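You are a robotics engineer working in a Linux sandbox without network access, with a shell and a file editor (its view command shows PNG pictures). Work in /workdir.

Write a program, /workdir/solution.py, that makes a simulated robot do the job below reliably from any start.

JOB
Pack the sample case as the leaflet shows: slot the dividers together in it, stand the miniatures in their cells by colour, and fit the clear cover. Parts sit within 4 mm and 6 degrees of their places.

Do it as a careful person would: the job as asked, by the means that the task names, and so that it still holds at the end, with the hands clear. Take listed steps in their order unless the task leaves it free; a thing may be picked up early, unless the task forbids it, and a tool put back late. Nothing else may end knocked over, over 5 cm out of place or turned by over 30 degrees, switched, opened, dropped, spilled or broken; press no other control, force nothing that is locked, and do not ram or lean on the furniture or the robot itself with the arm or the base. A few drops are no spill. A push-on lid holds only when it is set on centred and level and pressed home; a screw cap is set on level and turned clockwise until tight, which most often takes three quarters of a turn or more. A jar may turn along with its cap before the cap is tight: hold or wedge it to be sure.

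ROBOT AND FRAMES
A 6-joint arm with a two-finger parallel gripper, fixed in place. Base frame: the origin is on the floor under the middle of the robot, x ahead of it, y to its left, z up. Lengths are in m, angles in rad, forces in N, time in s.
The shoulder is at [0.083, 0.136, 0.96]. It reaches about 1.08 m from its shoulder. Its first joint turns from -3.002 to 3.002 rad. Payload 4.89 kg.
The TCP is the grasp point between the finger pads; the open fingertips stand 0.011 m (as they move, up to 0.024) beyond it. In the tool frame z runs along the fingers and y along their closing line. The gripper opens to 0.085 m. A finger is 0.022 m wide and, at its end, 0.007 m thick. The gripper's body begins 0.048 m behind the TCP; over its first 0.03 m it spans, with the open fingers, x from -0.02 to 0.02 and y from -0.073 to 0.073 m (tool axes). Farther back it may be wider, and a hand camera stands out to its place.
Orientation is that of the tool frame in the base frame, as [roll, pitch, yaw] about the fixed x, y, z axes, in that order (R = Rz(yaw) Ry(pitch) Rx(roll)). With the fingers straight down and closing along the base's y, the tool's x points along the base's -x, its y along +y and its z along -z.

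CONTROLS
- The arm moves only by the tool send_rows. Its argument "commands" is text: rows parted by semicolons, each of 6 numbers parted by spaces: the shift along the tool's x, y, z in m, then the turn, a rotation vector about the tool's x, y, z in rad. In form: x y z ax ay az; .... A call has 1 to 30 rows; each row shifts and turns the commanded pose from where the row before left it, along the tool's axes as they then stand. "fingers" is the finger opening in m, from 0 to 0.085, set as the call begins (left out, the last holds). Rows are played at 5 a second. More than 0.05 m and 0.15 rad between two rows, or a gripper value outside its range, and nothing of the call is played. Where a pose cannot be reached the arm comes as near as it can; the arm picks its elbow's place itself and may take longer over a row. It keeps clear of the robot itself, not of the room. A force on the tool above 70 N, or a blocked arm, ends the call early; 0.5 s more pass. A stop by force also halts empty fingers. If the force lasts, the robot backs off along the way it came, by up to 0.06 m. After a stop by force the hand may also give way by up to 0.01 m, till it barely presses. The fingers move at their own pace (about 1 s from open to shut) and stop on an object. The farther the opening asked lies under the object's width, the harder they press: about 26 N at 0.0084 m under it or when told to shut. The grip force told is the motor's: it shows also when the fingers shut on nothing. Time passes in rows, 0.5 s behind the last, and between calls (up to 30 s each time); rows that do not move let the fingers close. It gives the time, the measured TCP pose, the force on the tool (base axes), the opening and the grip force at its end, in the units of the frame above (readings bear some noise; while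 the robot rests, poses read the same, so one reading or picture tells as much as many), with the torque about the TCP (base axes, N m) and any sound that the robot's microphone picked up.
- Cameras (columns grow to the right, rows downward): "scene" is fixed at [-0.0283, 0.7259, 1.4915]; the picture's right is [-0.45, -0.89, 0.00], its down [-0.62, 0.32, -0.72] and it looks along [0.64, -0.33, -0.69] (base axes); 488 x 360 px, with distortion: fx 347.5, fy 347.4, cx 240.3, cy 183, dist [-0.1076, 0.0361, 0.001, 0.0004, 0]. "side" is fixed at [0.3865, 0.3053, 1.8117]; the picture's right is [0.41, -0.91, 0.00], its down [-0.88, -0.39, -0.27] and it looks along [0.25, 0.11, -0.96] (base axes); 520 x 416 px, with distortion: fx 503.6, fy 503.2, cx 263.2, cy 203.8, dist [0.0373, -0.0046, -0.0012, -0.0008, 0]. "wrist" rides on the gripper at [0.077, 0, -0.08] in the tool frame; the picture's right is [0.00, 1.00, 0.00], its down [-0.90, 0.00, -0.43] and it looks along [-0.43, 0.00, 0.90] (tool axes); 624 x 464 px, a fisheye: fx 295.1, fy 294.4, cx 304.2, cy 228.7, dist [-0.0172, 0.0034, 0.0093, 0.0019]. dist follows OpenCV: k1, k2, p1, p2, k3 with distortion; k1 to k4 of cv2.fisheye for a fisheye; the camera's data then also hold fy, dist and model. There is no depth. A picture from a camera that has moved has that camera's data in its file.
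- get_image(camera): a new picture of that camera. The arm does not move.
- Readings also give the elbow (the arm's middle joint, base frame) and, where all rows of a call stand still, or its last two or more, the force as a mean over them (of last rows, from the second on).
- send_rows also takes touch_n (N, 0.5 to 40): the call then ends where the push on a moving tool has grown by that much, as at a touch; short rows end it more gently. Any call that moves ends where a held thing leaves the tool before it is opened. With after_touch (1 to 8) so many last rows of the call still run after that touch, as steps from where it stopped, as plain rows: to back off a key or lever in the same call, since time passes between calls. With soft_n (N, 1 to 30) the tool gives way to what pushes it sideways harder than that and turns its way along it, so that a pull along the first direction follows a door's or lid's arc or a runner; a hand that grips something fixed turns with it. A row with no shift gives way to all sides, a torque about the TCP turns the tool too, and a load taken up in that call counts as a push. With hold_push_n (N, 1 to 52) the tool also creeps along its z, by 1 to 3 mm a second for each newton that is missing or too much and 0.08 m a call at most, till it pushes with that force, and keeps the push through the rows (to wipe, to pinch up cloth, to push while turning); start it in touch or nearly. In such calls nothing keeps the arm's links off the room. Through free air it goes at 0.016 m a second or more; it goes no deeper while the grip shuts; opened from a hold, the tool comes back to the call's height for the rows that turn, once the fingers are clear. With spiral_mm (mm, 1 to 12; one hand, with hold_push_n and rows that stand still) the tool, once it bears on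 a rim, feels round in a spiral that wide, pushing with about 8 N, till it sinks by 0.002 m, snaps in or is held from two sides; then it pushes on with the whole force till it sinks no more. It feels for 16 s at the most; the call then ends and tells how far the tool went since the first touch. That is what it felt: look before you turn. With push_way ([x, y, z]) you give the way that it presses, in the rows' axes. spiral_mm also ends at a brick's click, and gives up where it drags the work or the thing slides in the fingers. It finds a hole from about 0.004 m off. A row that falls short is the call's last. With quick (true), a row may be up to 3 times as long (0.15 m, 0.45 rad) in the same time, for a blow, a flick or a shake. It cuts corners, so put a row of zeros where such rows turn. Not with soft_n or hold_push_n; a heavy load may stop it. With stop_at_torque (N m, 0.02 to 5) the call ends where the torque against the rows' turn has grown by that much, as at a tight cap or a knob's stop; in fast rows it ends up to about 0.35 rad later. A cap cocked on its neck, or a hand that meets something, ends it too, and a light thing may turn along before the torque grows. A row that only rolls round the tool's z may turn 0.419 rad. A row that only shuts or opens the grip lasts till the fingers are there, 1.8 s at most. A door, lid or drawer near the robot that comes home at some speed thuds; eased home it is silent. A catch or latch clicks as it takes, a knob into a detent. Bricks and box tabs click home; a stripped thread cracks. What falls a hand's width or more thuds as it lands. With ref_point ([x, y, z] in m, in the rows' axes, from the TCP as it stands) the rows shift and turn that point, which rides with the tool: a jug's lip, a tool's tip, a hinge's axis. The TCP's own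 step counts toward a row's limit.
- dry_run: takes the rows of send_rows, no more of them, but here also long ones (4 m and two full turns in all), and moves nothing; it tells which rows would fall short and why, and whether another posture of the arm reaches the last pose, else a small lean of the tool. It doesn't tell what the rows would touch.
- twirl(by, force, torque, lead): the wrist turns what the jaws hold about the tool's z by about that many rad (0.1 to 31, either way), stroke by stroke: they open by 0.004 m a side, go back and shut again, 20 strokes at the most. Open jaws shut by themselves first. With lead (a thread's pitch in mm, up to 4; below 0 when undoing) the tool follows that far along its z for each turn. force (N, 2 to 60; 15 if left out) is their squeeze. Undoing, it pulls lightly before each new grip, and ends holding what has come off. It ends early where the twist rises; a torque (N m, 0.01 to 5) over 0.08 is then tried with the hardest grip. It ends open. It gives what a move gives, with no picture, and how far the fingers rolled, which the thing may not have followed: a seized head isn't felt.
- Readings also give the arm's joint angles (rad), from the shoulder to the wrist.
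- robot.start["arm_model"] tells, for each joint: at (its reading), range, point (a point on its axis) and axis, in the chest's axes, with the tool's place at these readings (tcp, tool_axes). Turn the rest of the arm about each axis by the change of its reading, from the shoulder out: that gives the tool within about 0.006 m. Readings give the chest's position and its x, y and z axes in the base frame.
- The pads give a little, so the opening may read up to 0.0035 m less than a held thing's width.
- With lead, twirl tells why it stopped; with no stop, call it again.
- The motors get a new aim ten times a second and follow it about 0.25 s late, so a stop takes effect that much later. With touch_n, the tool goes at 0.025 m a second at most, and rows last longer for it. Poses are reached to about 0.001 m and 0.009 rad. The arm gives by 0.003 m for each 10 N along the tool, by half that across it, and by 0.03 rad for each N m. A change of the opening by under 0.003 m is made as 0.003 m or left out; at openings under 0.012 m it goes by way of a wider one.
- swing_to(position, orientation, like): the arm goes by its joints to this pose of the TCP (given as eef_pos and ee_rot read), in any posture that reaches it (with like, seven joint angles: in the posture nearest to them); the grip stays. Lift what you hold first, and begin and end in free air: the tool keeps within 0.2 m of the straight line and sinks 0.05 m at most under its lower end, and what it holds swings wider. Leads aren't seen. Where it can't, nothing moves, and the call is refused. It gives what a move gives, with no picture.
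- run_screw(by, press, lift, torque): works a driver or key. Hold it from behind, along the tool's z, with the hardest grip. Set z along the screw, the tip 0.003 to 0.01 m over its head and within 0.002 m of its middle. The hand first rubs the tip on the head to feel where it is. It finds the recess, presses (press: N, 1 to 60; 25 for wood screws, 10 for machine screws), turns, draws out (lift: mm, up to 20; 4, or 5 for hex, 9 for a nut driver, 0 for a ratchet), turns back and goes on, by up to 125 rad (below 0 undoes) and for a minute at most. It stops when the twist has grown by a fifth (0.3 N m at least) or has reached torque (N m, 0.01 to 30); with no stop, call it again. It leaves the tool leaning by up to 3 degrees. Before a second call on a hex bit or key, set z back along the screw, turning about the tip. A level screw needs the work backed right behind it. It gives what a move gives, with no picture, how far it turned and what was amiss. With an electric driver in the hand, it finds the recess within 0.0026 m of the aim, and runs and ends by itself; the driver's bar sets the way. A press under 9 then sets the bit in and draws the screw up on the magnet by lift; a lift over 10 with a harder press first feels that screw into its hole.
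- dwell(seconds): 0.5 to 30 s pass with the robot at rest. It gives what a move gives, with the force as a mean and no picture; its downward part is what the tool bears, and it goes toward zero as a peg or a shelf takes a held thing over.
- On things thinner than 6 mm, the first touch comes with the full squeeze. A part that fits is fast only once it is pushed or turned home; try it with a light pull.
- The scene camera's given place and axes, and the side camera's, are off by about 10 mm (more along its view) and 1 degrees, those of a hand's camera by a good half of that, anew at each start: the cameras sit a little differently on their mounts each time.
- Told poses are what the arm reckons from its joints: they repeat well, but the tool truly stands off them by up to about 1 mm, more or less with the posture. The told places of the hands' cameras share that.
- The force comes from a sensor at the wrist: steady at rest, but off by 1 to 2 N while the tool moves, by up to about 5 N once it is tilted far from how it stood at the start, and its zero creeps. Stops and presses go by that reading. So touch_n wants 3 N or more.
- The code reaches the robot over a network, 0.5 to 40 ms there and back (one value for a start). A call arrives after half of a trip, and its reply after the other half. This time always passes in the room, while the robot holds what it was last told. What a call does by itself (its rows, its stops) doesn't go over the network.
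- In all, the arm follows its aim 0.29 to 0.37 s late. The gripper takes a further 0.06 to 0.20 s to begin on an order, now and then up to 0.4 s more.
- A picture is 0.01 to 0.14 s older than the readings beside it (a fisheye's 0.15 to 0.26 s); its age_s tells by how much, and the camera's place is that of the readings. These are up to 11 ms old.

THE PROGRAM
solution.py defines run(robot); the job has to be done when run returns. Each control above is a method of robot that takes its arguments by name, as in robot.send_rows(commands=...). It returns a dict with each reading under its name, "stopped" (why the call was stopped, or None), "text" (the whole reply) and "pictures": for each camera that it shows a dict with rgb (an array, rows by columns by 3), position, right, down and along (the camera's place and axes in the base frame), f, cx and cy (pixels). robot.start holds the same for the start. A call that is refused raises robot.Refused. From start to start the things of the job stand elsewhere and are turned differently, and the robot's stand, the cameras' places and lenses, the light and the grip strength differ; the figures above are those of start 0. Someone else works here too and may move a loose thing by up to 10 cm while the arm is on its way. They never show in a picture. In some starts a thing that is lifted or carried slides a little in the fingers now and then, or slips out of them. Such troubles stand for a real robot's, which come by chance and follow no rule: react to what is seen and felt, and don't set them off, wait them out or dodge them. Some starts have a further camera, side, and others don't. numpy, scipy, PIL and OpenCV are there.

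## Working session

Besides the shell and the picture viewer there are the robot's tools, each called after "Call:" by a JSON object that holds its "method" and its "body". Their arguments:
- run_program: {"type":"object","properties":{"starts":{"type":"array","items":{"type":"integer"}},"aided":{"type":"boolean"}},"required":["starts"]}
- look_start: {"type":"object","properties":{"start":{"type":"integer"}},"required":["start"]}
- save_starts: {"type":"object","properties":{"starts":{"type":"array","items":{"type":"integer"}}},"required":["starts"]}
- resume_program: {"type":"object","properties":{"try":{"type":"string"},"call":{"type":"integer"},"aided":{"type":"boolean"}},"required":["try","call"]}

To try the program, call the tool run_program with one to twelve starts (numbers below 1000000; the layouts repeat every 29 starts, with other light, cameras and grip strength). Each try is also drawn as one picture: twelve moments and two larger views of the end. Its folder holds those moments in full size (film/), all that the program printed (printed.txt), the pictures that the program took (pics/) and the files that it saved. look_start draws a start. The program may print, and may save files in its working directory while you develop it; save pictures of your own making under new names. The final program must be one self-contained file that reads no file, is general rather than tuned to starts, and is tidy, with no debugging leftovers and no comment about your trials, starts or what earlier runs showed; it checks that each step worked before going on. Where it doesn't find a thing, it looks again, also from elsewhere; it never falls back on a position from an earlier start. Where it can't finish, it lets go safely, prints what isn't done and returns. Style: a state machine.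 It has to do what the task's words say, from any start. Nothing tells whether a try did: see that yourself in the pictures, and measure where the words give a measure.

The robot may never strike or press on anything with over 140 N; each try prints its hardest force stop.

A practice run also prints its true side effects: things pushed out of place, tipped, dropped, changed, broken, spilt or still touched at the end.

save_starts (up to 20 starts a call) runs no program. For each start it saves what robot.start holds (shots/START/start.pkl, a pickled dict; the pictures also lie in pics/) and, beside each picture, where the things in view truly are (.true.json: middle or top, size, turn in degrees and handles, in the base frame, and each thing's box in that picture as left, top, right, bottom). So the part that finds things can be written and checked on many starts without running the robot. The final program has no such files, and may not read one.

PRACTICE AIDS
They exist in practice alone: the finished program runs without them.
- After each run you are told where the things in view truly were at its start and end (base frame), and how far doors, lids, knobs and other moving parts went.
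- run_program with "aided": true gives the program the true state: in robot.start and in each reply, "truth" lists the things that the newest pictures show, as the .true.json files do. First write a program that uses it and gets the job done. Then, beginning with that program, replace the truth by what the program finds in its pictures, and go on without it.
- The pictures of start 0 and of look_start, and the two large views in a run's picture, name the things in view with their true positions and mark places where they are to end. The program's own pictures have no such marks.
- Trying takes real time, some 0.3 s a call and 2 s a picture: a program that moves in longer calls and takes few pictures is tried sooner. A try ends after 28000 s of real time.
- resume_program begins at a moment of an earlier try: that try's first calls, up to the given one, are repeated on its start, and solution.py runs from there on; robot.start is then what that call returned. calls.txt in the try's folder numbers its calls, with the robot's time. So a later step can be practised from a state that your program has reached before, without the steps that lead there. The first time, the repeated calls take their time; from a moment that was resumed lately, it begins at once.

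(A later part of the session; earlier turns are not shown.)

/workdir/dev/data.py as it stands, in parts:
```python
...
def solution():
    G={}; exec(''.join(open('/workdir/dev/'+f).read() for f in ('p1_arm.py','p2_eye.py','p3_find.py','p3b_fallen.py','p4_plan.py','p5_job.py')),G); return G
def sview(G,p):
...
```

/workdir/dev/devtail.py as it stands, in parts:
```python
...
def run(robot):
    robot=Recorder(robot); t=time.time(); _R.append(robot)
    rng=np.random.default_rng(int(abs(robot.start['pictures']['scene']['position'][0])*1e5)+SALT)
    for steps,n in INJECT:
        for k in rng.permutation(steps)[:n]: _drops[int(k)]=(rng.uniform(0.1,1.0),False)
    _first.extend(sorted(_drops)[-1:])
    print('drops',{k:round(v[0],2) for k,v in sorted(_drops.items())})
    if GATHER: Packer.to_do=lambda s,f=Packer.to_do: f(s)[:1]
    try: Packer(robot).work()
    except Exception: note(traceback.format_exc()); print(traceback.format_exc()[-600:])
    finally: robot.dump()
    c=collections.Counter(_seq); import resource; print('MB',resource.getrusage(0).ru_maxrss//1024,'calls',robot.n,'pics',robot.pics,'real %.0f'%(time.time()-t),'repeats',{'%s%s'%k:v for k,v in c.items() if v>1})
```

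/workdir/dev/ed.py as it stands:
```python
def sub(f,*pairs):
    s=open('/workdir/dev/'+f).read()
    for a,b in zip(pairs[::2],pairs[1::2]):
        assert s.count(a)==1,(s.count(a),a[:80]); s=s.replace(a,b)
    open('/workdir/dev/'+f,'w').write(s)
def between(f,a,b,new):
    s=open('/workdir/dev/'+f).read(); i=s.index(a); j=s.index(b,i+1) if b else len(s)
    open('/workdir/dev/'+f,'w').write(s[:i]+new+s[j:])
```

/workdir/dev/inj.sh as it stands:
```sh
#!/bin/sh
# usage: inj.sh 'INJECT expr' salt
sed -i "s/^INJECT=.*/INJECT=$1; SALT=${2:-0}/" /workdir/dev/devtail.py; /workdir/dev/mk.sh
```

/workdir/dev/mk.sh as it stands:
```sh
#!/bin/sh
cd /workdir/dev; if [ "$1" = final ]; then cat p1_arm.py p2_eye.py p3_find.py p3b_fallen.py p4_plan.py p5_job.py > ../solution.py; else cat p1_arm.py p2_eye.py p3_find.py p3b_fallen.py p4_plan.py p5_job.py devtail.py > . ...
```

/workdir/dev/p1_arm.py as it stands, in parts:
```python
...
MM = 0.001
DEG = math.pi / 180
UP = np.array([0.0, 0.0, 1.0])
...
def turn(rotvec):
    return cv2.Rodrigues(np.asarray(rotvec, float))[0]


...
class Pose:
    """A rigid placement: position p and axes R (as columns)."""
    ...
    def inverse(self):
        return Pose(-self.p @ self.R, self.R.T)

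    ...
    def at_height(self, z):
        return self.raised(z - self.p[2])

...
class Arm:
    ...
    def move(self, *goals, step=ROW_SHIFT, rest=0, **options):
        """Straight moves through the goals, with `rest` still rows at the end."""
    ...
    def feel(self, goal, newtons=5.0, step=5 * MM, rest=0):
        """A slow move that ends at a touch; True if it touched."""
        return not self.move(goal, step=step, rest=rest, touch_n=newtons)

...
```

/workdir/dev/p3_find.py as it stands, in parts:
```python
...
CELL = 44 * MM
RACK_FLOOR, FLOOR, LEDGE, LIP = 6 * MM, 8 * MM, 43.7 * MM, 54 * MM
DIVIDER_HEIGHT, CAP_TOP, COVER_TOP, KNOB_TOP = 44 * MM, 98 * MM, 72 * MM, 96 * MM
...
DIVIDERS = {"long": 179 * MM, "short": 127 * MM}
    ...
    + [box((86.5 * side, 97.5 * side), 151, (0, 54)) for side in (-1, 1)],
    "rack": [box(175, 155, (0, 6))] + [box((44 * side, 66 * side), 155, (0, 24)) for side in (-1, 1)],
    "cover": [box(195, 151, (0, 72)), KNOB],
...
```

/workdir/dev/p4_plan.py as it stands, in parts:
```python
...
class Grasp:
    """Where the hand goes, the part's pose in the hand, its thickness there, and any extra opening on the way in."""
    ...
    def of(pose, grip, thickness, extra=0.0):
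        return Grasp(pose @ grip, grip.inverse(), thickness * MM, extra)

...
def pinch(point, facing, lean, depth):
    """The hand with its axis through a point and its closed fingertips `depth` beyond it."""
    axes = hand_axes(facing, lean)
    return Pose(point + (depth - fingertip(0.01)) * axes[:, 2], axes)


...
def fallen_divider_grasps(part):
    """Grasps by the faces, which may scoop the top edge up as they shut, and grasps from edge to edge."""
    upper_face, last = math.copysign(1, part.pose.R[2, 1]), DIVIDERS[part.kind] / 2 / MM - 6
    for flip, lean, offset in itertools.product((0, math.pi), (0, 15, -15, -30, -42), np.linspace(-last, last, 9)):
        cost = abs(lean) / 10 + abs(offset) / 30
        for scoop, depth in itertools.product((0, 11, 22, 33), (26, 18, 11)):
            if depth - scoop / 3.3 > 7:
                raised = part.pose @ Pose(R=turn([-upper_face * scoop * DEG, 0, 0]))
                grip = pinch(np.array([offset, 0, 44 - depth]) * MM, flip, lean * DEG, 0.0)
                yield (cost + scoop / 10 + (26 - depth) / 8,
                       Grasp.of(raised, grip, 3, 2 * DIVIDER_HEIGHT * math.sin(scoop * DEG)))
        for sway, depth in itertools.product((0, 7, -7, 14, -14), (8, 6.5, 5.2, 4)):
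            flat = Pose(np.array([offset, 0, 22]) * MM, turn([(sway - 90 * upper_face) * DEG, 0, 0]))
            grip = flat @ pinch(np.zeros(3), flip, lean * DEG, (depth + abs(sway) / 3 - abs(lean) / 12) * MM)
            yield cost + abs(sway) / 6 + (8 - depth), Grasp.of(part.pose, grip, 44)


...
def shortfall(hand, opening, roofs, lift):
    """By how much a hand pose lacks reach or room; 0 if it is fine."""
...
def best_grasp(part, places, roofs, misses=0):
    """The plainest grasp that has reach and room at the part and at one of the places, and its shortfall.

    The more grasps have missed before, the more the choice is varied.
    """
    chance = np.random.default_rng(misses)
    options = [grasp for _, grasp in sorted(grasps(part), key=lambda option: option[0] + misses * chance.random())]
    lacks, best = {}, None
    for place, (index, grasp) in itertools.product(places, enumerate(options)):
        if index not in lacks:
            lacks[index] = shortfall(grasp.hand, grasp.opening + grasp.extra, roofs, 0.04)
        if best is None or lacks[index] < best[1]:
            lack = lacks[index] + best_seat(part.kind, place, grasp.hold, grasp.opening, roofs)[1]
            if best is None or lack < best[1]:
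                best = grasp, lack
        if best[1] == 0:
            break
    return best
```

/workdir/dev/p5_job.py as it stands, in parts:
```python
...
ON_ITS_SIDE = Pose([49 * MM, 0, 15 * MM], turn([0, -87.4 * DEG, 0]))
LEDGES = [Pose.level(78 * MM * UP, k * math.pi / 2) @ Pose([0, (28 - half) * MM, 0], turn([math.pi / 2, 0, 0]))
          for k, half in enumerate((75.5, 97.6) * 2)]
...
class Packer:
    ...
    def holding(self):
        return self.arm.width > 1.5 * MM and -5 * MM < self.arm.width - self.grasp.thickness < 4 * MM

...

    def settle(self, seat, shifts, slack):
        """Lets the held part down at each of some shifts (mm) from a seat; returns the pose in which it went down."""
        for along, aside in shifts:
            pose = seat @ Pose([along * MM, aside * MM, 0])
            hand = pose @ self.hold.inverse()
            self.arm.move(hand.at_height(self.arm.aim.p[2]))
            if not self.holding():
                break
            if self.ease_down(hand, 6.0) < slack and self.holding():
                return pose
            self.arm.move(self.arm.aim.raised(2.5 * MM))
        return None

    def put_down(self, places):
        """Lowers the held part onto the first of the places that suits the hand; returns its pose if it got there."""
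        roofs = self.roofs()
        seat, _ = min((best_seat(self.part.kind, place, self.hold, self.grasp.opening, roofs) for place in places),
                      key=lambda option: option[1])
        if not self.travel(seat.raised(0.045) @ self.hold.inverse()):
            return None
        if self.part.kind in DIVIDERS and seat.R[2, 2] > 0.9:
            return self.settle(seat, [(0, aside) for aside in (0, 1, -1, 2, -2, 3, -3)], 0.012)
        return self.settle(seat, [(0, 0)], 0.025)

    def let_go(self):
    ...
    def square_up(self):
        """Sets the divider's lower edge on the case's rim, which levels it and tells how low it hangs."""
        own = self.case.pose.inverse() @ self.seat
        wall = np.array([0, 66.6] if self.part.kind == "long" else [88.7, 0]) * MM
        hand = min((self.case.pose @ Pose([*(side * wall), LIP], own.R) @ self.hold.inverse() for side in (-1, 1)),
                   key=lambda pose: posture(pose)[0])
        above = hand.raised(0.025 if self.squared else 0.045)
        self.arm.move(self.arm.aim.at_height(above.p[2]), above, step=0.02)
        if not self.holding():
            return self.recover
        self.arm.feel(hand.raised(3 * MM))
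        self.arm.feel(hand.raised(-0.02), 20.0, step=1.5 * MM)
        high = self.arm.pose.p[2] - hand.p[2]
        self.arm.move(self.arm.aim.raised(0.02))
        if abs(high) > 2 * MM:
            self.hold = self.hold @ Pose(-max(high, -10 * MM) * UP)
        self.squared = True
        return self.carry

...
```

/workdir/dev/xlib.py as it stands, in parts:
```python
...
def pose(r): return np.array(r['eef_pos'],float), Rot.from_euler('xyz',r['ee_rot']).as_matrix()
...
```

View /workdir/tmp/a.png

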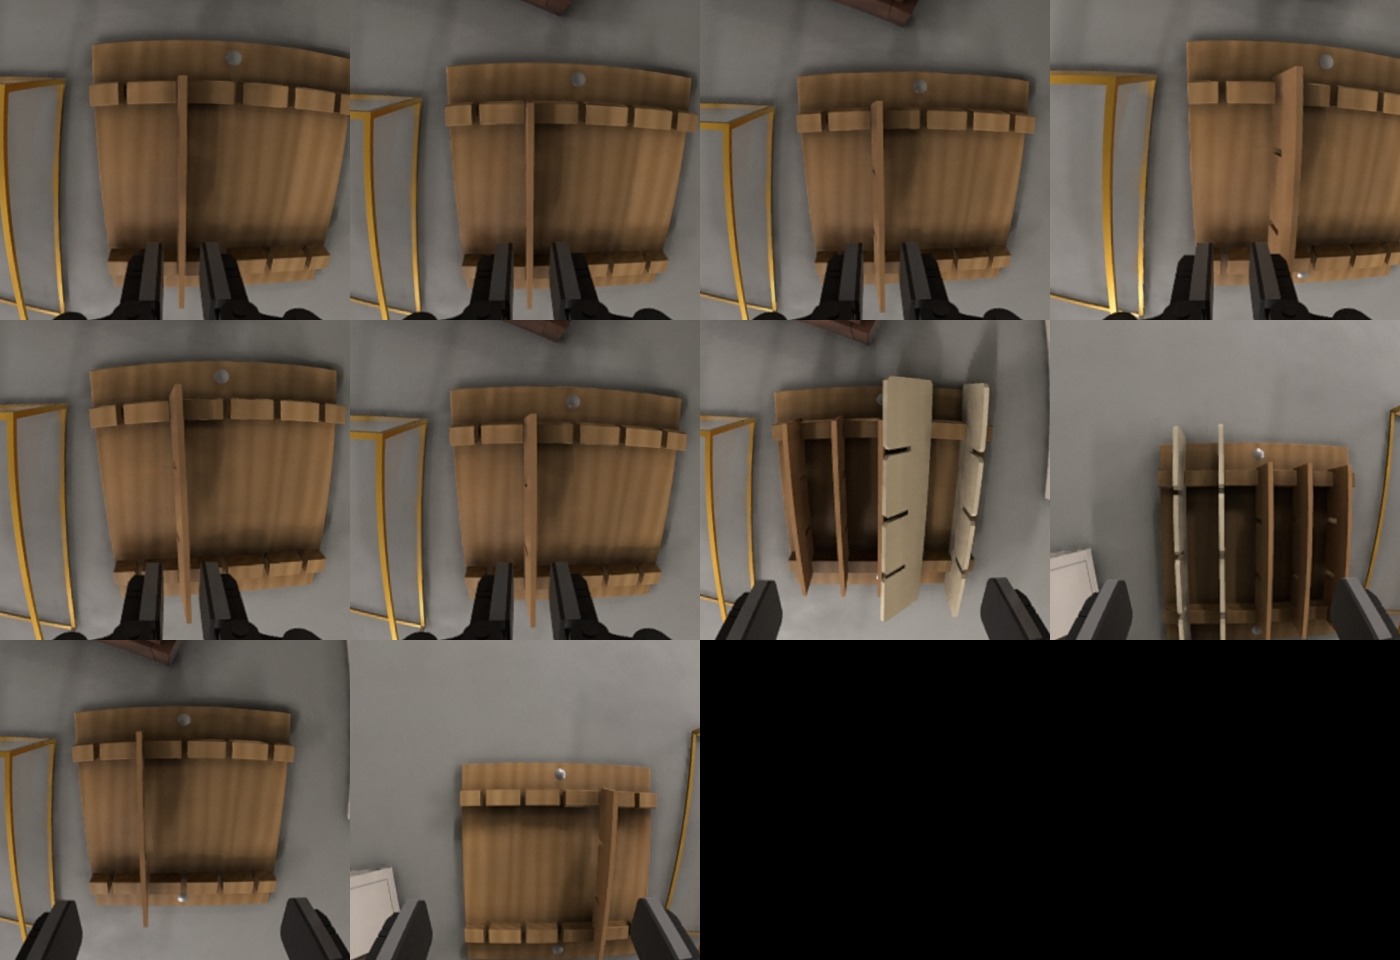

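```bash
cd /workdir/dev; python3 - <<'E'
from ed import *
sub('p4_plan.py','''        for scoop, depth in itertools.product((0, 11, 22, 33), (26, 18, 11)):
            if depth - scoop / 3.3 > 7:
                raised = part.pose @ Pose(R=turn([-upper_face * scoop * DEG, 0, 0]))
                grip = pinch(np.array([offset, 0, 44 - depth]) * MM, flip, lean * DEG, 0.0)
                yield (cost + scoop / 10 + (26 - depth) / 8,
                       Grasp.of(raised, grip, 3, 2 * DIVIDER_HEIGHT * math.sin(scoop * DEG)))
''','''        for scoop, depth in itertools.product((0, 11, 22, 33), (24, 16, 9, 6)):
            raised = part.pose @ Pose(R=turn([-upper_face * scoop * DEG, 0, 0])) @ Pose(-scoop**2 / 85 * MM * UP)
            grip = pinch(np.array([offset, 0, 44 - depth]) * MM, flip, lean * DEG, 0.0)
            yield cost + scoop / 10 + 24 / depth, Grasp.of(raised, grip, 3, 2 * DIVIDER_HEIGHT * math.sin(scoop * DEG))
''','''            lacks[index] = shortfall(grasp.hand, grasp.opening + grasp.extra, roofs, 0.04)
''','''            lacks[index] = max(shortfall(grasp.hand, opening, roofs, 0.04)
                               for opening in {grasp.opening + share * grasp.extra for share in (0.4, 0.7, 1)})
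''')
sub('p5_job.py','(28 - half)','(26 - half)','''        if self.part.kind in DIVIDERS and seat.R[2, 2] > 0.9:
            return self.settle(seat, [(0, aside) for aside in (0, 1, -1, 2, -2, 3, -3)], 0.012)
        return self.settle(seat, [(0, 0)], 0.025)
''','''        if self.part.kind not in DIVIDERS or seat.R[2, 2] < 0.9:
            return self.settle(seat, [(0, 0)], 0.025)
        self.gauge(seat @ Pose([0, 6 * MM, COMB_HEIGHT]) @ self.hold.inverse(), 8.0)
        return self.settle(seat, [(0, aside) for aside in (0, 1, -1, 2, -2, 3, -3)], 0.01)
''','''    def settle(self, seat, shifts, slack):
''','''    def gauge(self, hand, newtons):
        """Sets the held divider on an edge that it should meet at this hand pose, and notes how low it really hangs."""
        self.arm.move(hand.at_height(self.arm.aim.p[2]), step=0.02)
        self.arm.feel(hand.raised(3 * MM))
        self.arm.feel(hand.raised(-0.02), newtons, step=1.5 * MM)
        high = self.arm.pose.p[2] - hand.p[2]
        if abs(high) > 2 * MM:
            self.hold = self.hold @ Pose(-max(high, -10 * MM) * UP)
        self.arm.move(self.arm.aim.raised(0.012))

    def settle(self, seat, shifts, slack):
''','''        self.arm.feel(hand.raised(3 * MM))
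        self.arm.feel(hand.raised(-0.02), 20.0, step=1.5 * MM)
        high = self.arm.pose.p[2] - hand.p[2]
        self.arm.move(self.arm.aim.raised(0.02))
        if abs(high) > 2 * MM:
            self.hold = self.hold @ Pose(-max(high, -10 * MM) * UP)
        self.squared = True
''','''        self.gauge(hand, 20.0)
        self.squared = True
''')
sub('p3_find.py','RACK_FLOOR, FLOOR, LEDGE, LIP = 6 * MM, 8 * MM, 43.7 * MM, 54 * MM','RACK_FLOOR, COMB_HEIGHT = 6 * MM, 16 * MM\nFLOOR, LEDGE, LIP = 8 * MM, 43.7 * MM, 54 * MM','155, (0, 24))','155, (0, 22))')
E
grep -n -A14 "def square_up" p5_job.py
```

```text
540:    def square_up(self):
541-        """Sets the divider's lower edge on the case's rim, which levels it and tells how low it hangs."""
542-        own = self.case.pose.inverse() @ self.seat
543-        wall = np.array([0, 66.6] if self.part.kind == "long" else [88.7, 0]) * MM
544-        hand = min((self.case.pose @ Pose([*(side * wall), LIP], own.R) @ self.hold.inverse() for side in (-1, 1)),
545-                   key=lambda pose: posture(pose)[0])
546-        above = hand.raised(0.025 if self.squared else 0.045)
547-        self.arm.move(self.arm.aim.at_height(above.p[2]), above, step=0.02)
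548-        if not self.holding():
549-            return self.recover
550-        self.gauge(hand, 20.0)
551-        self.squared = True
552-        return self.carry
553-
554-    def slot_in(self):
```

```bash
cd /workdir/dev; python3 - <<'E'
from ed import *
sub('p5_job.py','''        above = hand.raised(0.025 if self.squared else 0.045)
        self.arm.move(self.arm.aim.at_height(above.p[2]), above, step=0.02)
        if not self.holding():
            return self.recover
        self.gauge(hand, 20.0)
''','''        self.gauge(hand, 0.025 if self.squared else 0.045, 20.0)
''','''    def gauge(self, hand, newtons):
''','''    def gauge(self, hand, clearance, newtons):
''','''        self.arm.move(hand.at_height(self.arm.aim.p[2]), step=0.02)
        self.arm.feel(hand.raised(3 * MM))
''','''        above = hand.raised(clearance)
        self.arm.move(self.arm.aim.at_height(above.p[2]), above, step=0.02)
        if not self.holding():
            return
        self.arm.feel(hand.raised(3 * MM))
''','self.hold.inverse(), 8.0)','self.hold.inverse(), 0.03, 8.0)')
E
./inj.sh '[(range(0,3),1)]' 5; sed -i 's/^ROWS=.*/ROWS=11/; s/rng.uniform(0.1,1.0)/rng.uniform(0.35,1.0)/' devtail.py; ./mk.sh; python3 t45.py 1 3 4 5 | cut -c1-120
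```

```text
1812 ../solution.py
1812 ../solution.py
1 short tilt 95 0.83 lack 1.4 thick 44 tilt 6 slant 0.10 extra 0 at [-43.  -1.  22.] 2.6s
      ledge lack 0.0 thick 3 tilt 57 extra 48 at [-58.  -0.  38.] [ 0.36 -0.34  0.45]
      ledge lack 0.0 thick 3 tilt 58 extra 48 at [-58.  -0.  38.] [0.52 0.51 2.4 ]
3 short tilt 67 0.79 lack 6.6 thick 44 tilt 36 slant -0.35 extra 0 at [-14.   1.  22.] 2.8s
      ledge lack 0.0 thick 3 tilt 57 extra 48 at [ 0.  0. 38.] [ 0.45 -0.42  0.53]
      ledge lack 0.0 thick 3 tilt 58 extra 48 at [ 0.  0. 38.] [0.51 0.35 2.36]
4 long tilt 82 0.68 lack 7.2 thick 44 tilt 19 slant -0.32 extra 0 at [-83.   4.  22.] 1.9s
      ledge lack 0.0 thick 3 tilt 57 extra 48 at [ 0.  0. 38.] [ 0.38 -0.47  0.34]
      ledge lack 0.0 thick 3 tilt 57 extra 48 at [ 0.  0. 38.] [0.43 0.42 2.36]
5 long tilt 87 0.78 lack 2.8 thick 44 tilt 14 slant -0.05 extra 0 at [-42.   0.  22.] 1.7s
      ledge lack 0.0 thick 3 tilt 57 extra 48 at [42.  0. 38.] [ 0.29 -0.39  0.82]
      ledge lack 0.0 thick 3 tilt 57 extra 48 at [ 0.  0. 38.] [ 0.49  0.61 -0.08]
```

Call:
{"method": "run_program", "body": {"starts": [10,11,12,13,14,15,16,17,18,19,20], "aided": true}}

```text
start 10: the program ran to its end; ended at 528 s after 276 calls; force stops 0; side effects: none; picture: runs/022_start10/film.png
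truly, at the start (base frame, m): sample case middle [0.556, 0.422, 0.767], turned 165.0 degrees; long divider middle [0.834, 0.339, 0.768], turned -45.0 degrees; long divider middle [0.856, 0.361, 0.768], turned -45.0 degrees; short divider middle [0.768, 0.279, 0.768], turned -45.0 degrees; short divider middle [0.792, 0.297, 0.768], turned -45.0 degrees; short divider middle [0.813, 0.318, 0.768], turned -45.0 degrees; red miniature middle [0.481, 0.604, 0.789], turned -19.0 degrees; red miniature middle [0.364, 0.691, 0.789], turned 76.0 degrees; red miniature middle [0.415, 0.643, 0.789], turned 147.0 degrees; blue miniature middle [0.219, 0.744, 0.789], turned -118.0 degrees; blue miniature middle [0.247, 0.53, 0.789], turned 15.0 degrees; blue miniature middle [0.468, 0.713, 0.789], turned 84.0 degrees; green miniature middle [0.28, 0.675, 0.789], turned 57.0 degrees; green miniature middle [0.533, 0.645, 0.789], turned 33.0 degrees; green miniature middle [0.417, 0.521, 0.789], turned -72.0 degrees; white miniature middle [0.415, 0.755, 0.789], turned -145.0 degrees
truly, at the end (base frame, m): sample case middle [0.556, 0.422, 0.767], turned 165.0 degrees; long divider middle [0.751, 0.303, 0.784], turned -45.0 degrees; long divider middle [0.856, 0.361, 0.768], turned -45.0 degrees; short divider middle [0.768, 0.279, 0.768], turned -45.0 degrees; short divider middle [0.792, 0.297, 0.768], turned -45.0 degrees; short divider middle [0.813, 0.318, 0.768], turned -45.0 degrees; red miniature middle [0.481, 0.604, 0.789], turned -19.0 degrees; red miniature middle [0.364, 0.691, 0.789], turned 76.0 degrees; red miniature middle [0.415, 0.643, 0.789], turned 147.0 degrees; blue miniature middle [0.219, 0.744, 0.789], turned -118.0 degrees; blue miniature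 middle [0.247, 0.53, 0.789], turned 15.0 degrees; blue miniature middle [0.468, 0.713, 0.789], turned 84.0 degrees; green miniature middle [0.28, 0.675, 0.789], turned 57.0 degrees; green miniature middle [0.533, 0.645, 0.789], turned 33.0 degrees; green miniature middle [0.417, 0.521, 0.789], turned -72.0 degrees; white miniature middle [0.415, 0.755, 0.789], turned -145.0 degrees
drops {0: 0.5}
Cannot finish: too many tries to read the rack
Not in place: long divider, long divider, short divider, short divider, short divider, red miniature, red miniature, red miniature, blue miniature, blue miniature, blue miniature, green miniature, green miniature, green miniature, white miniature, white miniature, white miniature, cover
MB 432 calls 276 pics 134 real 491 repeats {'survey0': 9, 'take_stock0': 9, 'read_rack0': 9, 'choose0': 8, 'size_up_divider0': 8}

start 11: the program ran to its end; ended at 390 s after 188 calls; force stops 0; side effects: none; picture: runs/022_start11/film.png
truly, at the start (base frame, m): sample case middle [0.682, 0.444, 0.767], turned -142.0 degrees; long divider middle [0.94, 0.304, 0.768], turned -45.0 degrees; long divider middle [0.962, 0.326, 0.768], turned -45.0 degrees; short divider middle [0.877, 0.241, 0.768], turned -45.0 degrees; short divider middle [0.898, 0.262, 0.768], turned -45.0 degrees; short divider middle [0.919, 0.283, 0.768], turned -45.0 degrees; red miniature middle [0.487, 0.628, 0.789], turned -26.0 degrees; red miniature middle [0.299, 0.677, 0.789], turned -106.0 degrees; red miniature middle [0.553, 0.555, 0.789], turned 39.0 degrees; blue miniature middle [0.318, 0.573, 0.789], turned -164.0 degrees; blue miniature middle [0.37, 0.497, 0.789], turned 110.0 degrees; blue miniature middle [0.608, 0.669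, 0.789], turned -47.0 degrees; green miniature middle [0.457, 0.698, 0.789], turned 5.0 degrees; green miniature middle [0.581, 0.615, 0.789], turned -136.0 degrees; green miniature middle [0.496, 0.346, 0.789], turned -60.0 degrees; white miniature middle [0.423, 0.812, 0.789], turned -115.0 degrees
truly, at the end (base frame, m): sample case middle [0.682, 0.444, 0.767], turned -142.0 degrees; long divider middle [0.776, 0.132, 0.741], turned -124.0 degrees; long divider middle [0.962, 0.326, 0.768], turned -45.0 degrees; short divider middle [0.877, 0.241, 0.768], turned -45.0 degrees; short divider middle [0.898, 0.262, 0.768], turned -45.0 degrees; short divider middle [0.919, 0.283, 0.768], turned -45.0 degrees; red miniature middle [0.487, 0.628, 0.789], turned -26.0 degrees; red miniature middle [0.299, 0.677, 0.789], turned -106.0 degrees; red miniature middle [0.553, 0.555, 0.789], turned 39.0 degrees; blue miniature middle [0.318, 0.573, 0.789], turned -164.0 degrees; blue miniature middle [0.37, 0.497, 0.789], turned 110.0 degrees; blue miniature middle [0.608, 0.669, 0.789], turned -47.0 degrees; green miniature middle [0.457, 0.698, 0.789], turned 5.0 degrees; green miniature middle [0.581, 0.615, 0.789], turned -136.0 degrees; green miniature middle [0.496, 0.346, 0.789], turned -60.0 degrees; white miniature middle [0.423, 0.812, 0.789], turned -115.0 degrees
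drops {0: 0.53}
Cannot finish: a fallen part is out of reach
Not in place: long divider, long divider, short divider, short divider, short divider, red miniature, red miniature, red miniature, blue miniature, blue miniature, blue miniature, green miniature, green miniature, green miniature, white miniature, white miniature, white miniature, cover
MB 418 calls 188 pics 76 real 374 repeats {'approach0': 2, 'take0': 4, 'carry0': 2, 'recover0': 2, 'survey0': 3, 'take_stock0': 3, 'read_rack0': 3, 'choose0': 5, 'size_up_divider0': 6, 'plan_rescue0': 3, 'set_aside0': 2}

start 12: the program ran to its end; ended at 234 s after 126 calls; force stops 0; side effects: none; picture: runs/022_start12/film.png
truly, at the start (base frame, m): sample case middle [0.472, 0.448, 0.767], turned -38.0 degrees; long divider middle [0.799, 0.304, 0.768], turned -45.0 degrees; long divider middle [0.82, 0.325, 0.768], turned -45.0 degrees; short divider middle [0.735, 0.24, 0.768], turned -45.0 degrees; short divider middle [0.757, 0.262, 0.768], turned -45.0 degrees; short divider middle [0.781, 0.279, 0.768], turned -45.0 degrees; red miniature middle [0.312, 0.651, 0.789], turned 97.0 degrees; red miniature middle [0.209, 0.649, 0.789], turned -44.0 degrees; red miniature middle [0.371, 0.605, 0.789], turned -146.0 degrees; blue miniature middle [0.18, 0.578, 0.789], turned -52.0 degrees; blue miniature middle [0.206, 0.518, 0.789], turned -45.0 degrees; blue miniature middle [0.36, 0.722, 0.789], turned -54.0 degrees; green miniature middle [0.264, 0.744, 0.789], turned 167.0 degrees; green miniature middle [0.419, 0.66, 0.789], turned -97.0 degrees; green miniature middle [0.332, 0.362, 0.789], turned 167.0 degrees; white miniature middle [0.439, 0.867, 0.789], turned -173.0 degrees
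truly, at the end (base frame, m): sample case middle [0.473, 0.448, 0.767], turned -38.0 degrees; long divider middle [0.831, 0.272, 0.768], turned -45.0 degrees; long divider middle [0.459, 0.43, 0.77], turned -38.0 degrees; short divider middle [0.735, 0.24, 0.768], turned -45.0 degrees; short divider middle [0.757, 0.262, 0.768], turned -45.0 degrees; short divider middle [0.781, 0.279, 0.768], turned -45.0 degrees; red miniature middle [0.312, 0.651, 0.789], turned 97.0 degrees; red miniature middle [0.209, 0.649, 0.789], turned -44.0 degrees; red miniature middle [0.371, 0.605, 0.789], turned -146.0 degrees; blue miniature middle [0.18, 0.578, 0.789], turned -52.0 degrees; blue miniature middle [0.206, 0.518, 0.789], turned -45.0 degrees; blue miniature middle [0.36, 0.722, 0.789], turned -54.0 degrees; green miniature middle [0.264, 0.744, 0.789], turned 167.0 degrees; green miniature middle [0.419, 0.66, 0.789], turned -97.0 degrees; green miniature middle [0.332, 0.362, 0.789], turned 167.0 degrees; white miniature middle [0.439, 0.867, 0.789], turned -173.0 degrees
drops {0: 0.86}
Cannot finish: STOP
Not in place: long divider, short divider, short divider, short divider, red miniature, red miniature, red miniature, blue miniature, blue miniature, blue miniature, green miniature, green miniature, green miniature, white miniature, white miniature, white miniature, cover
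MB 363 calls 126 pics 39 real 220 repeats {'approach0': 3, 'take0': 3, 'carry0': 3, 'choose0': 4, 'size_up_divider0': 2}

start 13: the program ran to its end; ended at 589 s after 308 calls; force stops 0; side effects: none; picture: runs/022_start13/film.png
truly, at the start (base frame, m): sample case middle [0.686, 0.402, 0.767], turned 9.0 degrees; long divider middle [0.94, 0.304, 0.768], turned -45.0 degrees; long divider middle [0.962, 0.325, 0.768], turned -45.0 degrees; short divider middle [0.877, 0.24, 0.768], turned -45.0 degrees; short divider middle [0.898, 0.262, 0.768], turned -45.0 degrees; short divider middle [0.919, 0.283, 0.768], turned -45.0 degrees; red miniature middle [0.509, 0.625, 0.789], turned -37.0 degrees; red miniature middle [0.398, 0.632, 0.789], turned -159.0 degrees; red miniature middle [0.563, 0.563, 0.789], turned 19.0 degrees; blue miniature middle [0.276, 0.624, 0.789], turned -46.0 degrees; blue miniature middle [0.345, 0.559, 0.789], turned -147.0 degrees; blue miniature middle [0.662, 0.669, 0.789], turned -33.0 degrees; green miniature middle [0.343, 0.668, 0.789], turned 79.0 degrees; green miniature middle [0.722, 0.597, 0.789], turned 23.0 degrees; green miniature middle [0.528, 0.5, 0.789], turned 66.0 degrees; white miniature middle [0.554, 0.698, 0.789], turned 7.0 degrees
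truly, at the end (base frame, m): sample case middle [0.687, 0.402, 0.767], turned 9.0 degrees; long divider middle [0.69, 0.381, 0.77], turned 9.0 degrees; long divider middle [0.842, 0.284, 0.788], turned -38.0 degrees; short divider middle [0.876, 0.24, 0.768], turned -45.0 degrees; short divider middle [0.898, 0.262, 0.768], turned -45.0 degrees; short divider middle [0.919, 0.283, 0.768], turned -45.0 degrees; red miniature middle [0.509, 0.625, 0.789], turned -37.0 degrees; red miniature middle [0.398, 0.632, 0.789], turned -159.0 degrees; red miniature middle [0.563, 0.563, 0.789], turned 19.0 degrees; blue miniature middle [0.276, 0.624, 0.789], turned -46.0 degrees; blue miniature middle [0.345, 0.559, 0.789], turned -147.0 degrees; blue miniature middle [0.662, 0.669, 0.789], turned -33.0 degrees; green miniature middle [0.343, 0.668, 0.789], turned 79.0 degrees; green miniature middle [0.722, 0.597, 0.789], turned 23.0 degrees; green miniature middle [0.528, 0.5, 0.789], turned 66.0 degrees; white miniature middle [0.554, 0.698, 0.789], turned 7.0 degrees
drops {1: 0.63}
Cannot finish: too many tries to read the rack
Not in place: long divider, short divider, short divider, short divider, red miniature, red miniature, red miniature, blue miniature, blue miniature, blue miniature, green miniature, green miniature, green miniature, white miniature, white miniature, white miniature, cover
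MB 431 calls 308 pics 137 real 529 repeats {'carry0': 2, 'survey1': 9, 'take_stock1': 9, 'read_rack1': 9, 'choose1': 8, 'size_up_divider1': 8}

start 14: the program ran to its end; ended at 390 s after 209 calls; force stops 0; side effects: none; picture: runs/022_start14/film.png
truly, at the start (base frame, m): sample case middle [0.59, 0.408, 0.767], turned -66.0 degrees; long divider middle [0.834, 0.269, 0.768], turned -45.0 degrees; long divider middle [0.856, 0.29, 0.768], turned -45.0 degrees; short divider middle [0.771, 0.205, 0.768], turned -45.0 degrees; short divider middle [0.792, 0.226, 0.768], turned -45.0 degrees; short divider middle [0.813, 0.247, 0.768], turned -45.0 degrees; red miniature middle [0.361, 0.643, 0.789], turned -3.0 degrees; red miniature middle [0.227, 0.641, 0.789], turned -92.0 degrees; red miniature middle [0.45, 0.506, 0.789], turned -95.0 degrees; blue miniature middle [0.153, 0.573, 0.789], turned 118.0 degrees; blue miniature middle [0.233, 0.499, 0.789], turned -129.0 degrees; blue miniature middle [0.512, 0.668, 0.789], turned -67.0 degrees; green miniature middle [0.26, 0.703, 0.789], turned 67.0 degrees; green miniature middle [0.544, 0.584, 0.789], turned -53.0 degrees; green miniature middle [0.405, 0.568, 0.789], turned -42.0 degrees; white miniature middle [0.414, 0.781, 0.789], turned -164.0 degrees
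truly, at the end (base frame, m): sample case middle [0.591, 0.41, 0.767], turned -66.0 degrees; long divider middle [0.571, 0.401, 0.77], turned 114.0 degrees; long divider middle [0.611, 0.419, 0.77], turned 114.0 degrees; short divider middle [0.591, 0.41, 0.77], turned 24.0 degrees; short divider middle [0.852, 0.293, 0.768], turned -45.0 degrees; short divider middle [0.814, 0.248, 0.768], turned -45.0 degrees; red miniature middle [0.361, 0.643, 0.789], turned -3.0 degrees; red miniature middle [0.227, 0.641, 0.789], turned -92.0 degrees; red miniature middle [0.45, 0.506, 0.789], turned -95.0 degrees; blue miniature middle [0.153, 0.573, 0.789], turned 118.0 degrees; blue miniature middle [0.233, 0.499, 0.789], turned -129.0 degrees; blue miniature middle [0.512, 0.668, 0.789], turned -67.0 degrees; green miniature middle [0.26, 0.703, 0.789], turned 67.0 degrees; green miniature middle [0.544, 0.584, 0.789], turned -53.0 degrees; green miniature middle [0.405, 0.568, 0.789], turned -42.0 degrees; white miniature middle [0.414, 0.781, 0.789], turned -164.0 degrees
drops {2: 0.62}
Cannot finish: STOP
Not in place: short divider, short divider, red miniature, red miniature, red miniature, blue miniature, blue miniature, blue miniature, green miniature, green miniature, green miniature, white miniature, white miniature, white miniature, cover
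MB 365 calls 209 pics 45 real 345 repeats {'carry0': 2, 'carry1': 3, 'square_up1': 2, 'slot_in1': 2, 'approach2': 2, 'take2': 4, 'carry2': 3, 'choose2': 4, 'size_up_divider2': 2, 'plan_rescue2': 2, 'set_aside2': 2}

start 15: the program ran to its end; ended at 504 s after 256 calls; force stops 0; side effects: none; picture: runs/022_start15/film.png
truly, at the start (base frame, m): sample case middle [0.648, 0.486, 0.767], turned -44.0 degrees; long divider middle [0.905, 0.41, 0.768], turned -45.0 degrees; long divider middle [0.926, 0.431, 0.768], turned -45.0 degrees; short divider middle [0.841, 0.346, 0.768], turned -45.0 degrees; short divider middle [0.863, 0.368, 0.768], turned -45.0 degrees; short divider middle [0.884, 0.389, 0.768], turned -45.0 degrees; red miniature middle [0.447, 0.859, 0.789], turned 71.0 degrees; red miniature middle [0.352, 0.738, 0.789], turned 44.0 degrees; red miniature middle [0.493, 0.568, 0.789], turned 93.0 degrees; blue miniature middle [0.22, 0.723, 0.789], turned -120.0 degrees; blue miniature middle [0.316, 0.662, 0.789], turned 180.0 degrees; blue miniature middle [0.53, 0.781, 0.789], turned -31.0 degrees; green miniature middle [0.264, 0.793, 0.789], turned -147.0 degrees; green miniature middle [0.632, 0.691, 0.789], turned 95.0 degrees; green miniature middle [0.535, 0.705, 0.789], turned -130.0 degrees; white miniature middle [0.479, 0.952, 0.789], turned 132.0 degrees
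truly, at the end (base frame, m): sample case middle [0.649, 0.485, 0.767], turned -44.0 degrees; long divider middle [0.634, 0.47, 0.77], turned -44.0 degrees; long divider middle [0.876, 0.403, 0.783], turned -45.0 degrees; short divider middle [0.841, 0.346, 0.768], turned -45.0 degrees; short divider middle [0.863, 0.368, 0.768], turned -45.0 degrees; short divider middle [0.883, 0.388, 0.768], turned -45.0 degrees; red miniature middle [0.447, 0.859, 0.789], turned 71.0 degrees; red miniature middle [0.352, 0.738, 0.789], turned 44.0 degrees; red miniature middle [0.493, 0.568, 0.789], turned 93.0 degrees; blue miniature middle [0.22, 0.723, 0.789], turned -120.0 degrees; blue miniature middle [0.316, 0.662, 0.789], turned 180.0 degrees; blue miniature middle [0.53, 0.781, 0.789], turned -31.0 degrees; green miniature middle [0.264, 0.793, 0.789], turned -147.0 degrees; green miniature middle [0.632, 0.691, 0.789], turned 95.0 degrees; green miniature middle [0.535, 0.705, 0.789], turned -130.0 degrees; white miniature middle [0.479, 0.952, 0.789], turned 132.0 degrees
drops {1: 0.45}
Cannot finish: too many tries to find a missing divider
Not in place: long divider, short divider, short divider, short divider, red miniature, red miniature, red miniature, blue miniature, blue miniature, blue miniature, green miniature, green miniature, green miniature, white miniature, white miniature, white miniature, cover
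MB 406 calls 256 pics 110 real 469 repeats {'carry0': 2, 'survey1': 7, 'take_stock1': 7, 'read_rack1': 7, 'choose1': 6, 'size_up_divider1': 6}

start 16: the program ran to its end; ended at 567 s after 279 calls; force stops 0; side effects: none; picture: runs/022_start16/film.png
truly, at the start (base frame, m): sample case middle [0.572, 0.513, 0.767], turned 8.0 degrees; long divider middle [0.905, 0.41, 0.768], turned -45.0 degrees; long divider middle [0.931, 0.427, 0.768], turned -45.0 degrees; short divider middle [0.841, 0.346, 0.768], turned -45.0 degrees; short divider middle [0.863, 0.368, 0.768], turned -45.0 degrees; short divider middle [0.884, 0.389, 0.768], turned -45.0 degrees; red miniature middle [0.467, 0.779, 0.789], turned -148.0 degrees; red miniature middle [0.296, 0.817, 0.789], turned 125.0 degrees; red miniature middle [0.477, 0.676, 0.789], turned -52.0 degrees; blue miniature middle [0.317, 0.699, 0.789], turned -150.0 degrees; blue miniature middle [0.31, 0.566, 0.789], turned 150.0 degrees; blue miniature middle [0.627, 0.822, 0.789], turned 5.0 degrees; green miniature middle [0.354, 0.773, 0.789], turned 104.0 degrees; green miniature middle [0.599, 0.747, 0.789], turned -26.0 degrees; green miniature middle [0.447, 0.625, 0.789], turned -53.0 degrees; white miniature middle [0.476, 0.862, 0.789], turned -161.0 degrees
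truly, at the end (base frame, m): sample case middle [0.572, 0.513, 0.767], turned 8.0 degrees; long divider middle [0.768, 0.362, 0.762], turned -41.0 degrees; long divider middle [0.931, 0.427, 0.768], turned -45.0 degrees; short divider middle [0.841, 0.346, 0.768], turned -45.0 degrees; short divider middle [0.863, 0.368, 0.768], turned -45.0 degrees; short divider middle [0.884, 0.389, 0.768], turned -45.0 degrees; red miniature middle [0.467, 0.779, 0.789], turned -148.0 degrees; red miniature middle [0.296, 0.817, 0.789], turned 125.0 degrees; red miniature middle [0.477, 0.676, 0.789], turned -52.0 degrees; blue miniature middle [0.317, 0.699, 0.789], turned -150.0 degrees; blue miniature middle [0.31, 0.566, 0.789], turned 150.0 degrees; blue miniature middle [0.627, 0.822, 0.789], turned 5.0 degrees; green miniature middle [0.354, 0.773, 0.789], turned 104.0 degrees; green miniature middle [0.599, 0.747, 0.789], turned -26.0 degrees; green miniature middle [0.447, 0.625, 0.789], turned -53.0 degrees; white miniature middle [0.476, 0.862, 0.789], turned -161.0 degrees
drops {0: 0.6}
Cannot finish: too many tries to read the rack
Not in place: long divider, long divider, short divider, short divider, short divider, red miniature, red miniature, red miniature, blue miniature, blue miniature, blue miniature, green miniature, green miniature, green miniature, white miniature, white miniature, white miniature, cover
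MB 434 calls 279 pics 134 real 511 repeats {'survey0': 9, 'take_stock0': 9, 'read_rack0': 9, 'choose0': 8, 'size_up_divider0': 8}

start 17: the program ran to its end; ended at 334 s after 165 calls; force stops 0; side effects: none; picture: runs/022_start17/film.png
truly, at the start (base frame, m): sample case middle [0.666, 0.573, 0.767], turned -131.0 degrees; long divider middle [0.87, 0.446, 0.768], turned -45.0 degrees; long divider middle [0.891, 0.467, 0.768], turned -45.0 degrees; short divider middle [0.806, 0.382, 0.768], turned -45.0 degrees; short divider middle [0.827, 0.403, 0.768], turned -45.0 degrees; short divider middle [0.848, 0.425, 0.768], turned -45.0 degrees; red miniature middle [0.427, 0.752, 0.789], turned -93.0 degrees; red miniature middle [0.298, 0.86, 0.789], turned -46.0 degrees; red miniature middle [0.496, 0.715, 0.789], turned -58.0 degrees; blue miniature middle [0.2, 0.753, 0.789], turned -124.0 degrees; blue miniature middle [0.294, 0.633, 0.789], turned -66.0 degrees; blue miniature middle [0.517, 0.869, 0.789], turned -56.0 degrees; green miniature middle [0.303, 0.776, 0.789], turned -36.0 degrees; green miniature middle [0.529, 0.615, 0.789], turned -95.0 degrees; green miniature middle [0.46, 0.456, 0.789], turned -2.0 degrees; white miniature middle [0.474, 0.92, 0.789], turned 38.0 degrees
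truly, at the end (base frame, m): sample case middle [0.667, 0.573, 0.767], turned -131.0 degrees; long divider middle [0.65, 0.587, 0.77], turned 49.0 degrees; long divider middle [0.683, 0.559, 0.77], turned 49.0 degrees; short divider middle [0.806, 0.382, 0.768], turned -45.0 degrees; short divider middle [0.827, 0.403, 0.768], turned -45.0 degrees; short divider middle [0.848, 0.425, 0.768], turned -45.0 degrees; red miniature middle [0.427, 0.752, 0.789], turned -93.0 degrees; red miniature middle [0.298, 0.86, 0.789], turned -46.0 degrees; red miniature middle [0.496, 0.715, 0.789], turned -58.0 degrees; blue miniature middle [0.2, 0.753, 0.789], turned -124.0 degrees; blue miniature middle [0.294, 0.633, 0.789], turned -66.0 degrees; blue miniature middle [0.517, 0.869, 0.789], turned -56.0 degrees; green miniature middle [0.303, 0.776, 0.789], turned -36.0 degrees; green miniature middle [0.529, 0.615, 0.789], turned -95.0 degrees; green miniature middle [0.46, 0.456, 0.789], turned -2.0 degrees; white miniature middle [0.474, 0.92, 0.789], turned 38.0 degrees
drops {1: 0.82}
Cannot finish: STOP
Not in place: short divider, short divider, short divider, red miniature, red miniature, red miniature, blue miniature, blue miniature, blue miniature, green miniature, green miniature, green miniature, white miniature, white miniature, white miniature, cover
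MB 365 calls 165 pics 41 real 309 repeats {'carry0': 2, 'approach1': 2, 'take1': 4, 'carry1': 3, 'choose1': 4, 'size_up_divider1': 2, 'plan_rescue1': 2, 'set_aside1': 2}

start 18: the program ran to its end; ended at 630 s after 326 calls; force stops 0; side effects: none; picture: runs/022_start18/film.png
truly, at the start (base frame, m): sample case middle [0.632, 0.48, 0.767], turned -122.0 degrees; long divider middle [0.851, 0.394, 0.768], turned -45.0 degrees; long divider middle [0.889, 0.397, 0.768], turned -45.0 degrees; short divider middle [0.806, 0.311, 0.768], turned -45.0 degrees; short divider middle [0.827, 0.332, 0.768], turned -45.0 degrees; short divider middle [0.849, 0.354, 0.768], turned -45.0 degrees; red miniature middle [0.413, 0.665, 0.789], turned -16.0 degrees; red miniature middle [0.256, 0.683, 0.789], turned 165.0 degrees; red miniature middle [0.55, 0.61, 0.789], turned -37.0 degrees; blue miniature middle [0.218, 0.619, 0.789], turned 16.0 degrees; blue miniature middle [0.305, 0.555, 0.789], turned -86.0 degrees; blue miniature middle [0.534, 0.787, 0.789], turned -19.0 degrees; green miniature middle [0.347, 0.714, 0.789], turned -39.0 degrees; green miniature middle [0.506, 0.723, 0.789], turned 13.0 degrees; green miniature middle [0.449, 0.557, 0.789], turned 147.0 degrees; white miniature middle [0.42, 0.831, 0.789], turned -23.0 degrees
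truly, at the end (base frame, m): sample case middle [0.633, 0.481, 0.767], turned -122.0 degrees; long divider middle [0.89, 0.397, 0.768], turned -45.0 degrees; long divider middle [0.614, 0.493, 0.77], turned 58.0 degrees; short divider middle [0.806, 0.311, 0.768], turned -45.0 degrees; short divider middle [0.827, 0.332, 0.768], turned -45.0 degrees; short divider middle [0.849, 0.354, 0.768], turned -45.0 degrees; red miniature middle [0.413, 0.665, 0.789], turned -16.0 degrees; red miniature middle [0.256, 0.683, 0.789], turned 165.0 degrees; red miniature middle [0.55, 0.61, 0.789], turned -37.0 degrees; blue miniature middle [0.218, 0.619, 0.789], turned 16.0 degrees; blue miniature middle [0.305, 0.555, 0.789], turned -86.0 degrees; blue miniature middle [0.534, 0.787, 0.789], turned -19.0 degrees; green miniature middle [0.347, 0.714, 0.789], turned -39.0 degrees; green miniature middle [0.506, 0.723, 0.789], turned 13.0 degrees; green miniature middle [0.449, 0.557, 0.789], turned 147.0 degrees; white miniature middle [0.42, 0.831, 0.789], turned -23.0 degrees
drops {0: 0.36}
Cannot finish: STOP
Not in place: long divider, short divider, short divider, short divider, red miniature, red miniature, red miniature, blue miniature, blue miniature, blue miniature, green miniature, green miniature, green miniature, white miniature, white miniature, white miniature, cover
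MB 466 calls 326 pics 139 real 566 repeats {'approach0': 3, 'take0': 2, 'carry0': 3, 'survey0': 5, 'take_stock0': 5, 'read_rack0': 5, 'choose0': 7, 'size_up_divider0': 4, 'survey1': 4, 'take_stock1': 4, 'read_rack1': 4, 'choose1': 5, 'size_up_divider1': 4}

start 19: the program ran to its end; ended at 296 s after 160 calls; force stops 0; side effects: none; picture: runs/022_start19/film.png
truly, at the start (base frame, m): sample case middle [0.514, 0.395, 0.767], turned -165.0 degrees; long divider middle [0.799, 0.304, 0.768], turned -45.0 degrees; long divider middle [0.82, 0.325, 0.768], turned -45.0 degrees; short divider middle [0.735, 0.24, 0.768], turned -45.0 degrees; short divider middle [0.757, 0.262, 0.768], turned -45.0 degrees; short divider middle [0.778, 0.283, 0.768], turned -45.0 degrees; red miniature middle [0.294, 0.686, 0.789], turned 38.0 degrees; red miniature middle [0.142, 0.678, 0.789], turned -176.0 degrees; red miniature middle [0.489, 0.652, 0.789], turned -44.0 degrees; blue miniature middle [0.176, 0.626, 0.789], turned -41.0 degrees; blue miniature middle [0.192, 0.528, 0.789], turned 105.0 degrees; blue miniature middle [0.396, 0.674, 0.789], turned -36.0 degrees; green miniature middle [0.229, 0.757, 0.789], turned 103.0 degrees; green miniature middle [0.404, 0.502, 0.789], turned -113.0 degrees; green miniature middle [0.326, 0.566, 0.789], turned -67.0 degrees; white miniature middle [0.432, 0.739, 0.789], turned -179.0 degrees
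truly, at the end (base frame, m): sample case middle [0.515, 0.395, 0.767], turned -165.0 degrees; long divider middle [0.521, 0.374, 0.77], turned 15.0 degrees; long divider middle [0.509, 0.416, 0.77], turned 15.0 degrees; short divider middle [0.735, 0.24, 0.768], turned -45.0 degrees; short divider middle [0.757, 0.262, 0.768], turned -45.0 degrees; short divider middle [0.778, 0.283, 0.768], turned -45.0 degrees; red miniature middle [0.294, 0.686, 0.789], turned 38.0 degrees; red miniature middle [0.142, 0.678, 0.789], turned -176.0 degrees; red miniature middle [0.489, 0.652, 0.789], turned -44.0 degrees; blue miniature middle [0.176, 0.626, 0.789], turned -41.0 degrees; blue miniature middle [0.192, 0.528, 0.789], turned 105.0 degrees; blue miniature middle [0.396, 0.674, 0.789], turned -36.0 degrees; green miniature middle [0.229, 0.757, 0.789], turned 103.0 degrees; green miniature middle [0.404, 0.502, 0.789], turned -113.0 degrees; green miniature middle [0.326, 0.566, 0.789], turned -67.0 degrees; white miniature middle [0.432, 0.739, 0.789], turned -179.0 degrees
drops {1: 0.99}
Cannot finish: STOP
Not in place: short divider, short divider, short divider, red miniature, red miniature, red miniature, blue miniature, blue miniature, blue miniature, green miniature, green miniature, green miniature, white miniature, white miniature, white miniature, cover
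MB 354 calls 160 pics 41 real 289 repeats {'carry0': 2, 'approach1': 2, 'take1': 3, 'carry1': 3, 'choose1': 3, 'size_up_divider1': 2}

start 20: the program ran to its end; ended at 1004 s after 479 calls; force stops 0; side effects: none; picture: runs/022_start20/film.png
truly, at the start (base frame, m): sample case middle [0.623, 0.483, 0.767], turned -53.0 degrees; long divider middle [0.905, 0.41, 0.768], turned -45.0 degrees; long divider middle [0.926, 0.431, 0.768], turned -45.0 degrees; short divider middle [0.841, 0.346, 0.768], turned -45.0 degrees; short divider middle [0.863, 0.368, 0.768], turned -45.0 degrees; short divider middle [0.884, 0.389, 0.768], turned -45.0 degrees; red miniature middle [0.413, 0.779, 0.789], turned 24.0 degrees; red miniature middle [0.283, 0.808, 0.789], turned -37.0 degrees; red miniature middle [0.479, 0.719, 0.789], turned 11.0 degrees; blue miniature middle [0.326, 0.728, 0.789], turned 64.0 degrees; blue miniature middle [0.288, 0.656, 0.789], turned 0.0 degrees; blue miniature middle [0.54, 0.753, 0.789], turned 10.0 degrees; green miniature middle [0.36, 0.856, 0.789], turned -144.0 degrees; green miniature middle [0.68, 0.635, 0.789], turned -168.0 degrees; green miniature middle [0.505, 0.621, 0.789], turned -62.0 degrees; white miniature middle [0.532, 0.866, 0.789], turned -90.0 degrees
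truly, at the end (base frame, m): sample case middle [0.622, 0.484, 0.767], turned -53.0 degrees; long divider middle [0.605, 0.47, 0.77], turned 127.0 degrees; long divider middle [0.64, 0.497, 0.77], turned 127.0 degrees; short divider middle [0.732, 0.138, 0.813], turned 146.0 degrees; short divider middle [0.863, 0.368, 0.768], turned -45.0 degrees; short divider middle [0.884, 0.389, 0.768], turned -45.0 degrees; red miniature middle [0.413, 0.779, 0.789], turned 24.0 degrees; red miniature middle [0.283, 0.808, 0.789], turned -37.0 degrees; red miniature middle [0.479, 0.719, 0.789], turned 11.0 degrees; blue miniature middle [0.326, 0.728, 0.789], turned 64.0 degrees; blue miniature middle [0.288, 0.656, 0.789], turned 0.0 degrees; blue miniature middle [0.54, 0.753, 0.789], turned 10.0 degrees; green miniature middle [0.36, 0.856, 0.789], turned -144.0 degrees; green miniature middle [0.68, 0.635, 0.789], turned -168.0 degrees; green miniature middle [0.505, 0.621, 0.789], turned -62.0 degrees; white miniature middle [0.532, 0.866, 0.789], turned -90.0 degrees
drops {2: 1.0}
Cannot finish: too many tries to pick up what has fallen
Not in place: short divider, short divider, short divider, red miniature, red miniature, red miniature, blue miniature, blue miniature, blue miniature, green miniature, green miniature, green miniature, white miniature, white miniature, white miniature, cover
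MB 473 calls 479 pics 125 real 741 repeats {'carry0': 2, 'carry1': 2, 'take2': 17, 'choose2': 17, 'size_up_divider2': 17, 'plan_rescue2': 16, 'set_aside2': 15}
```

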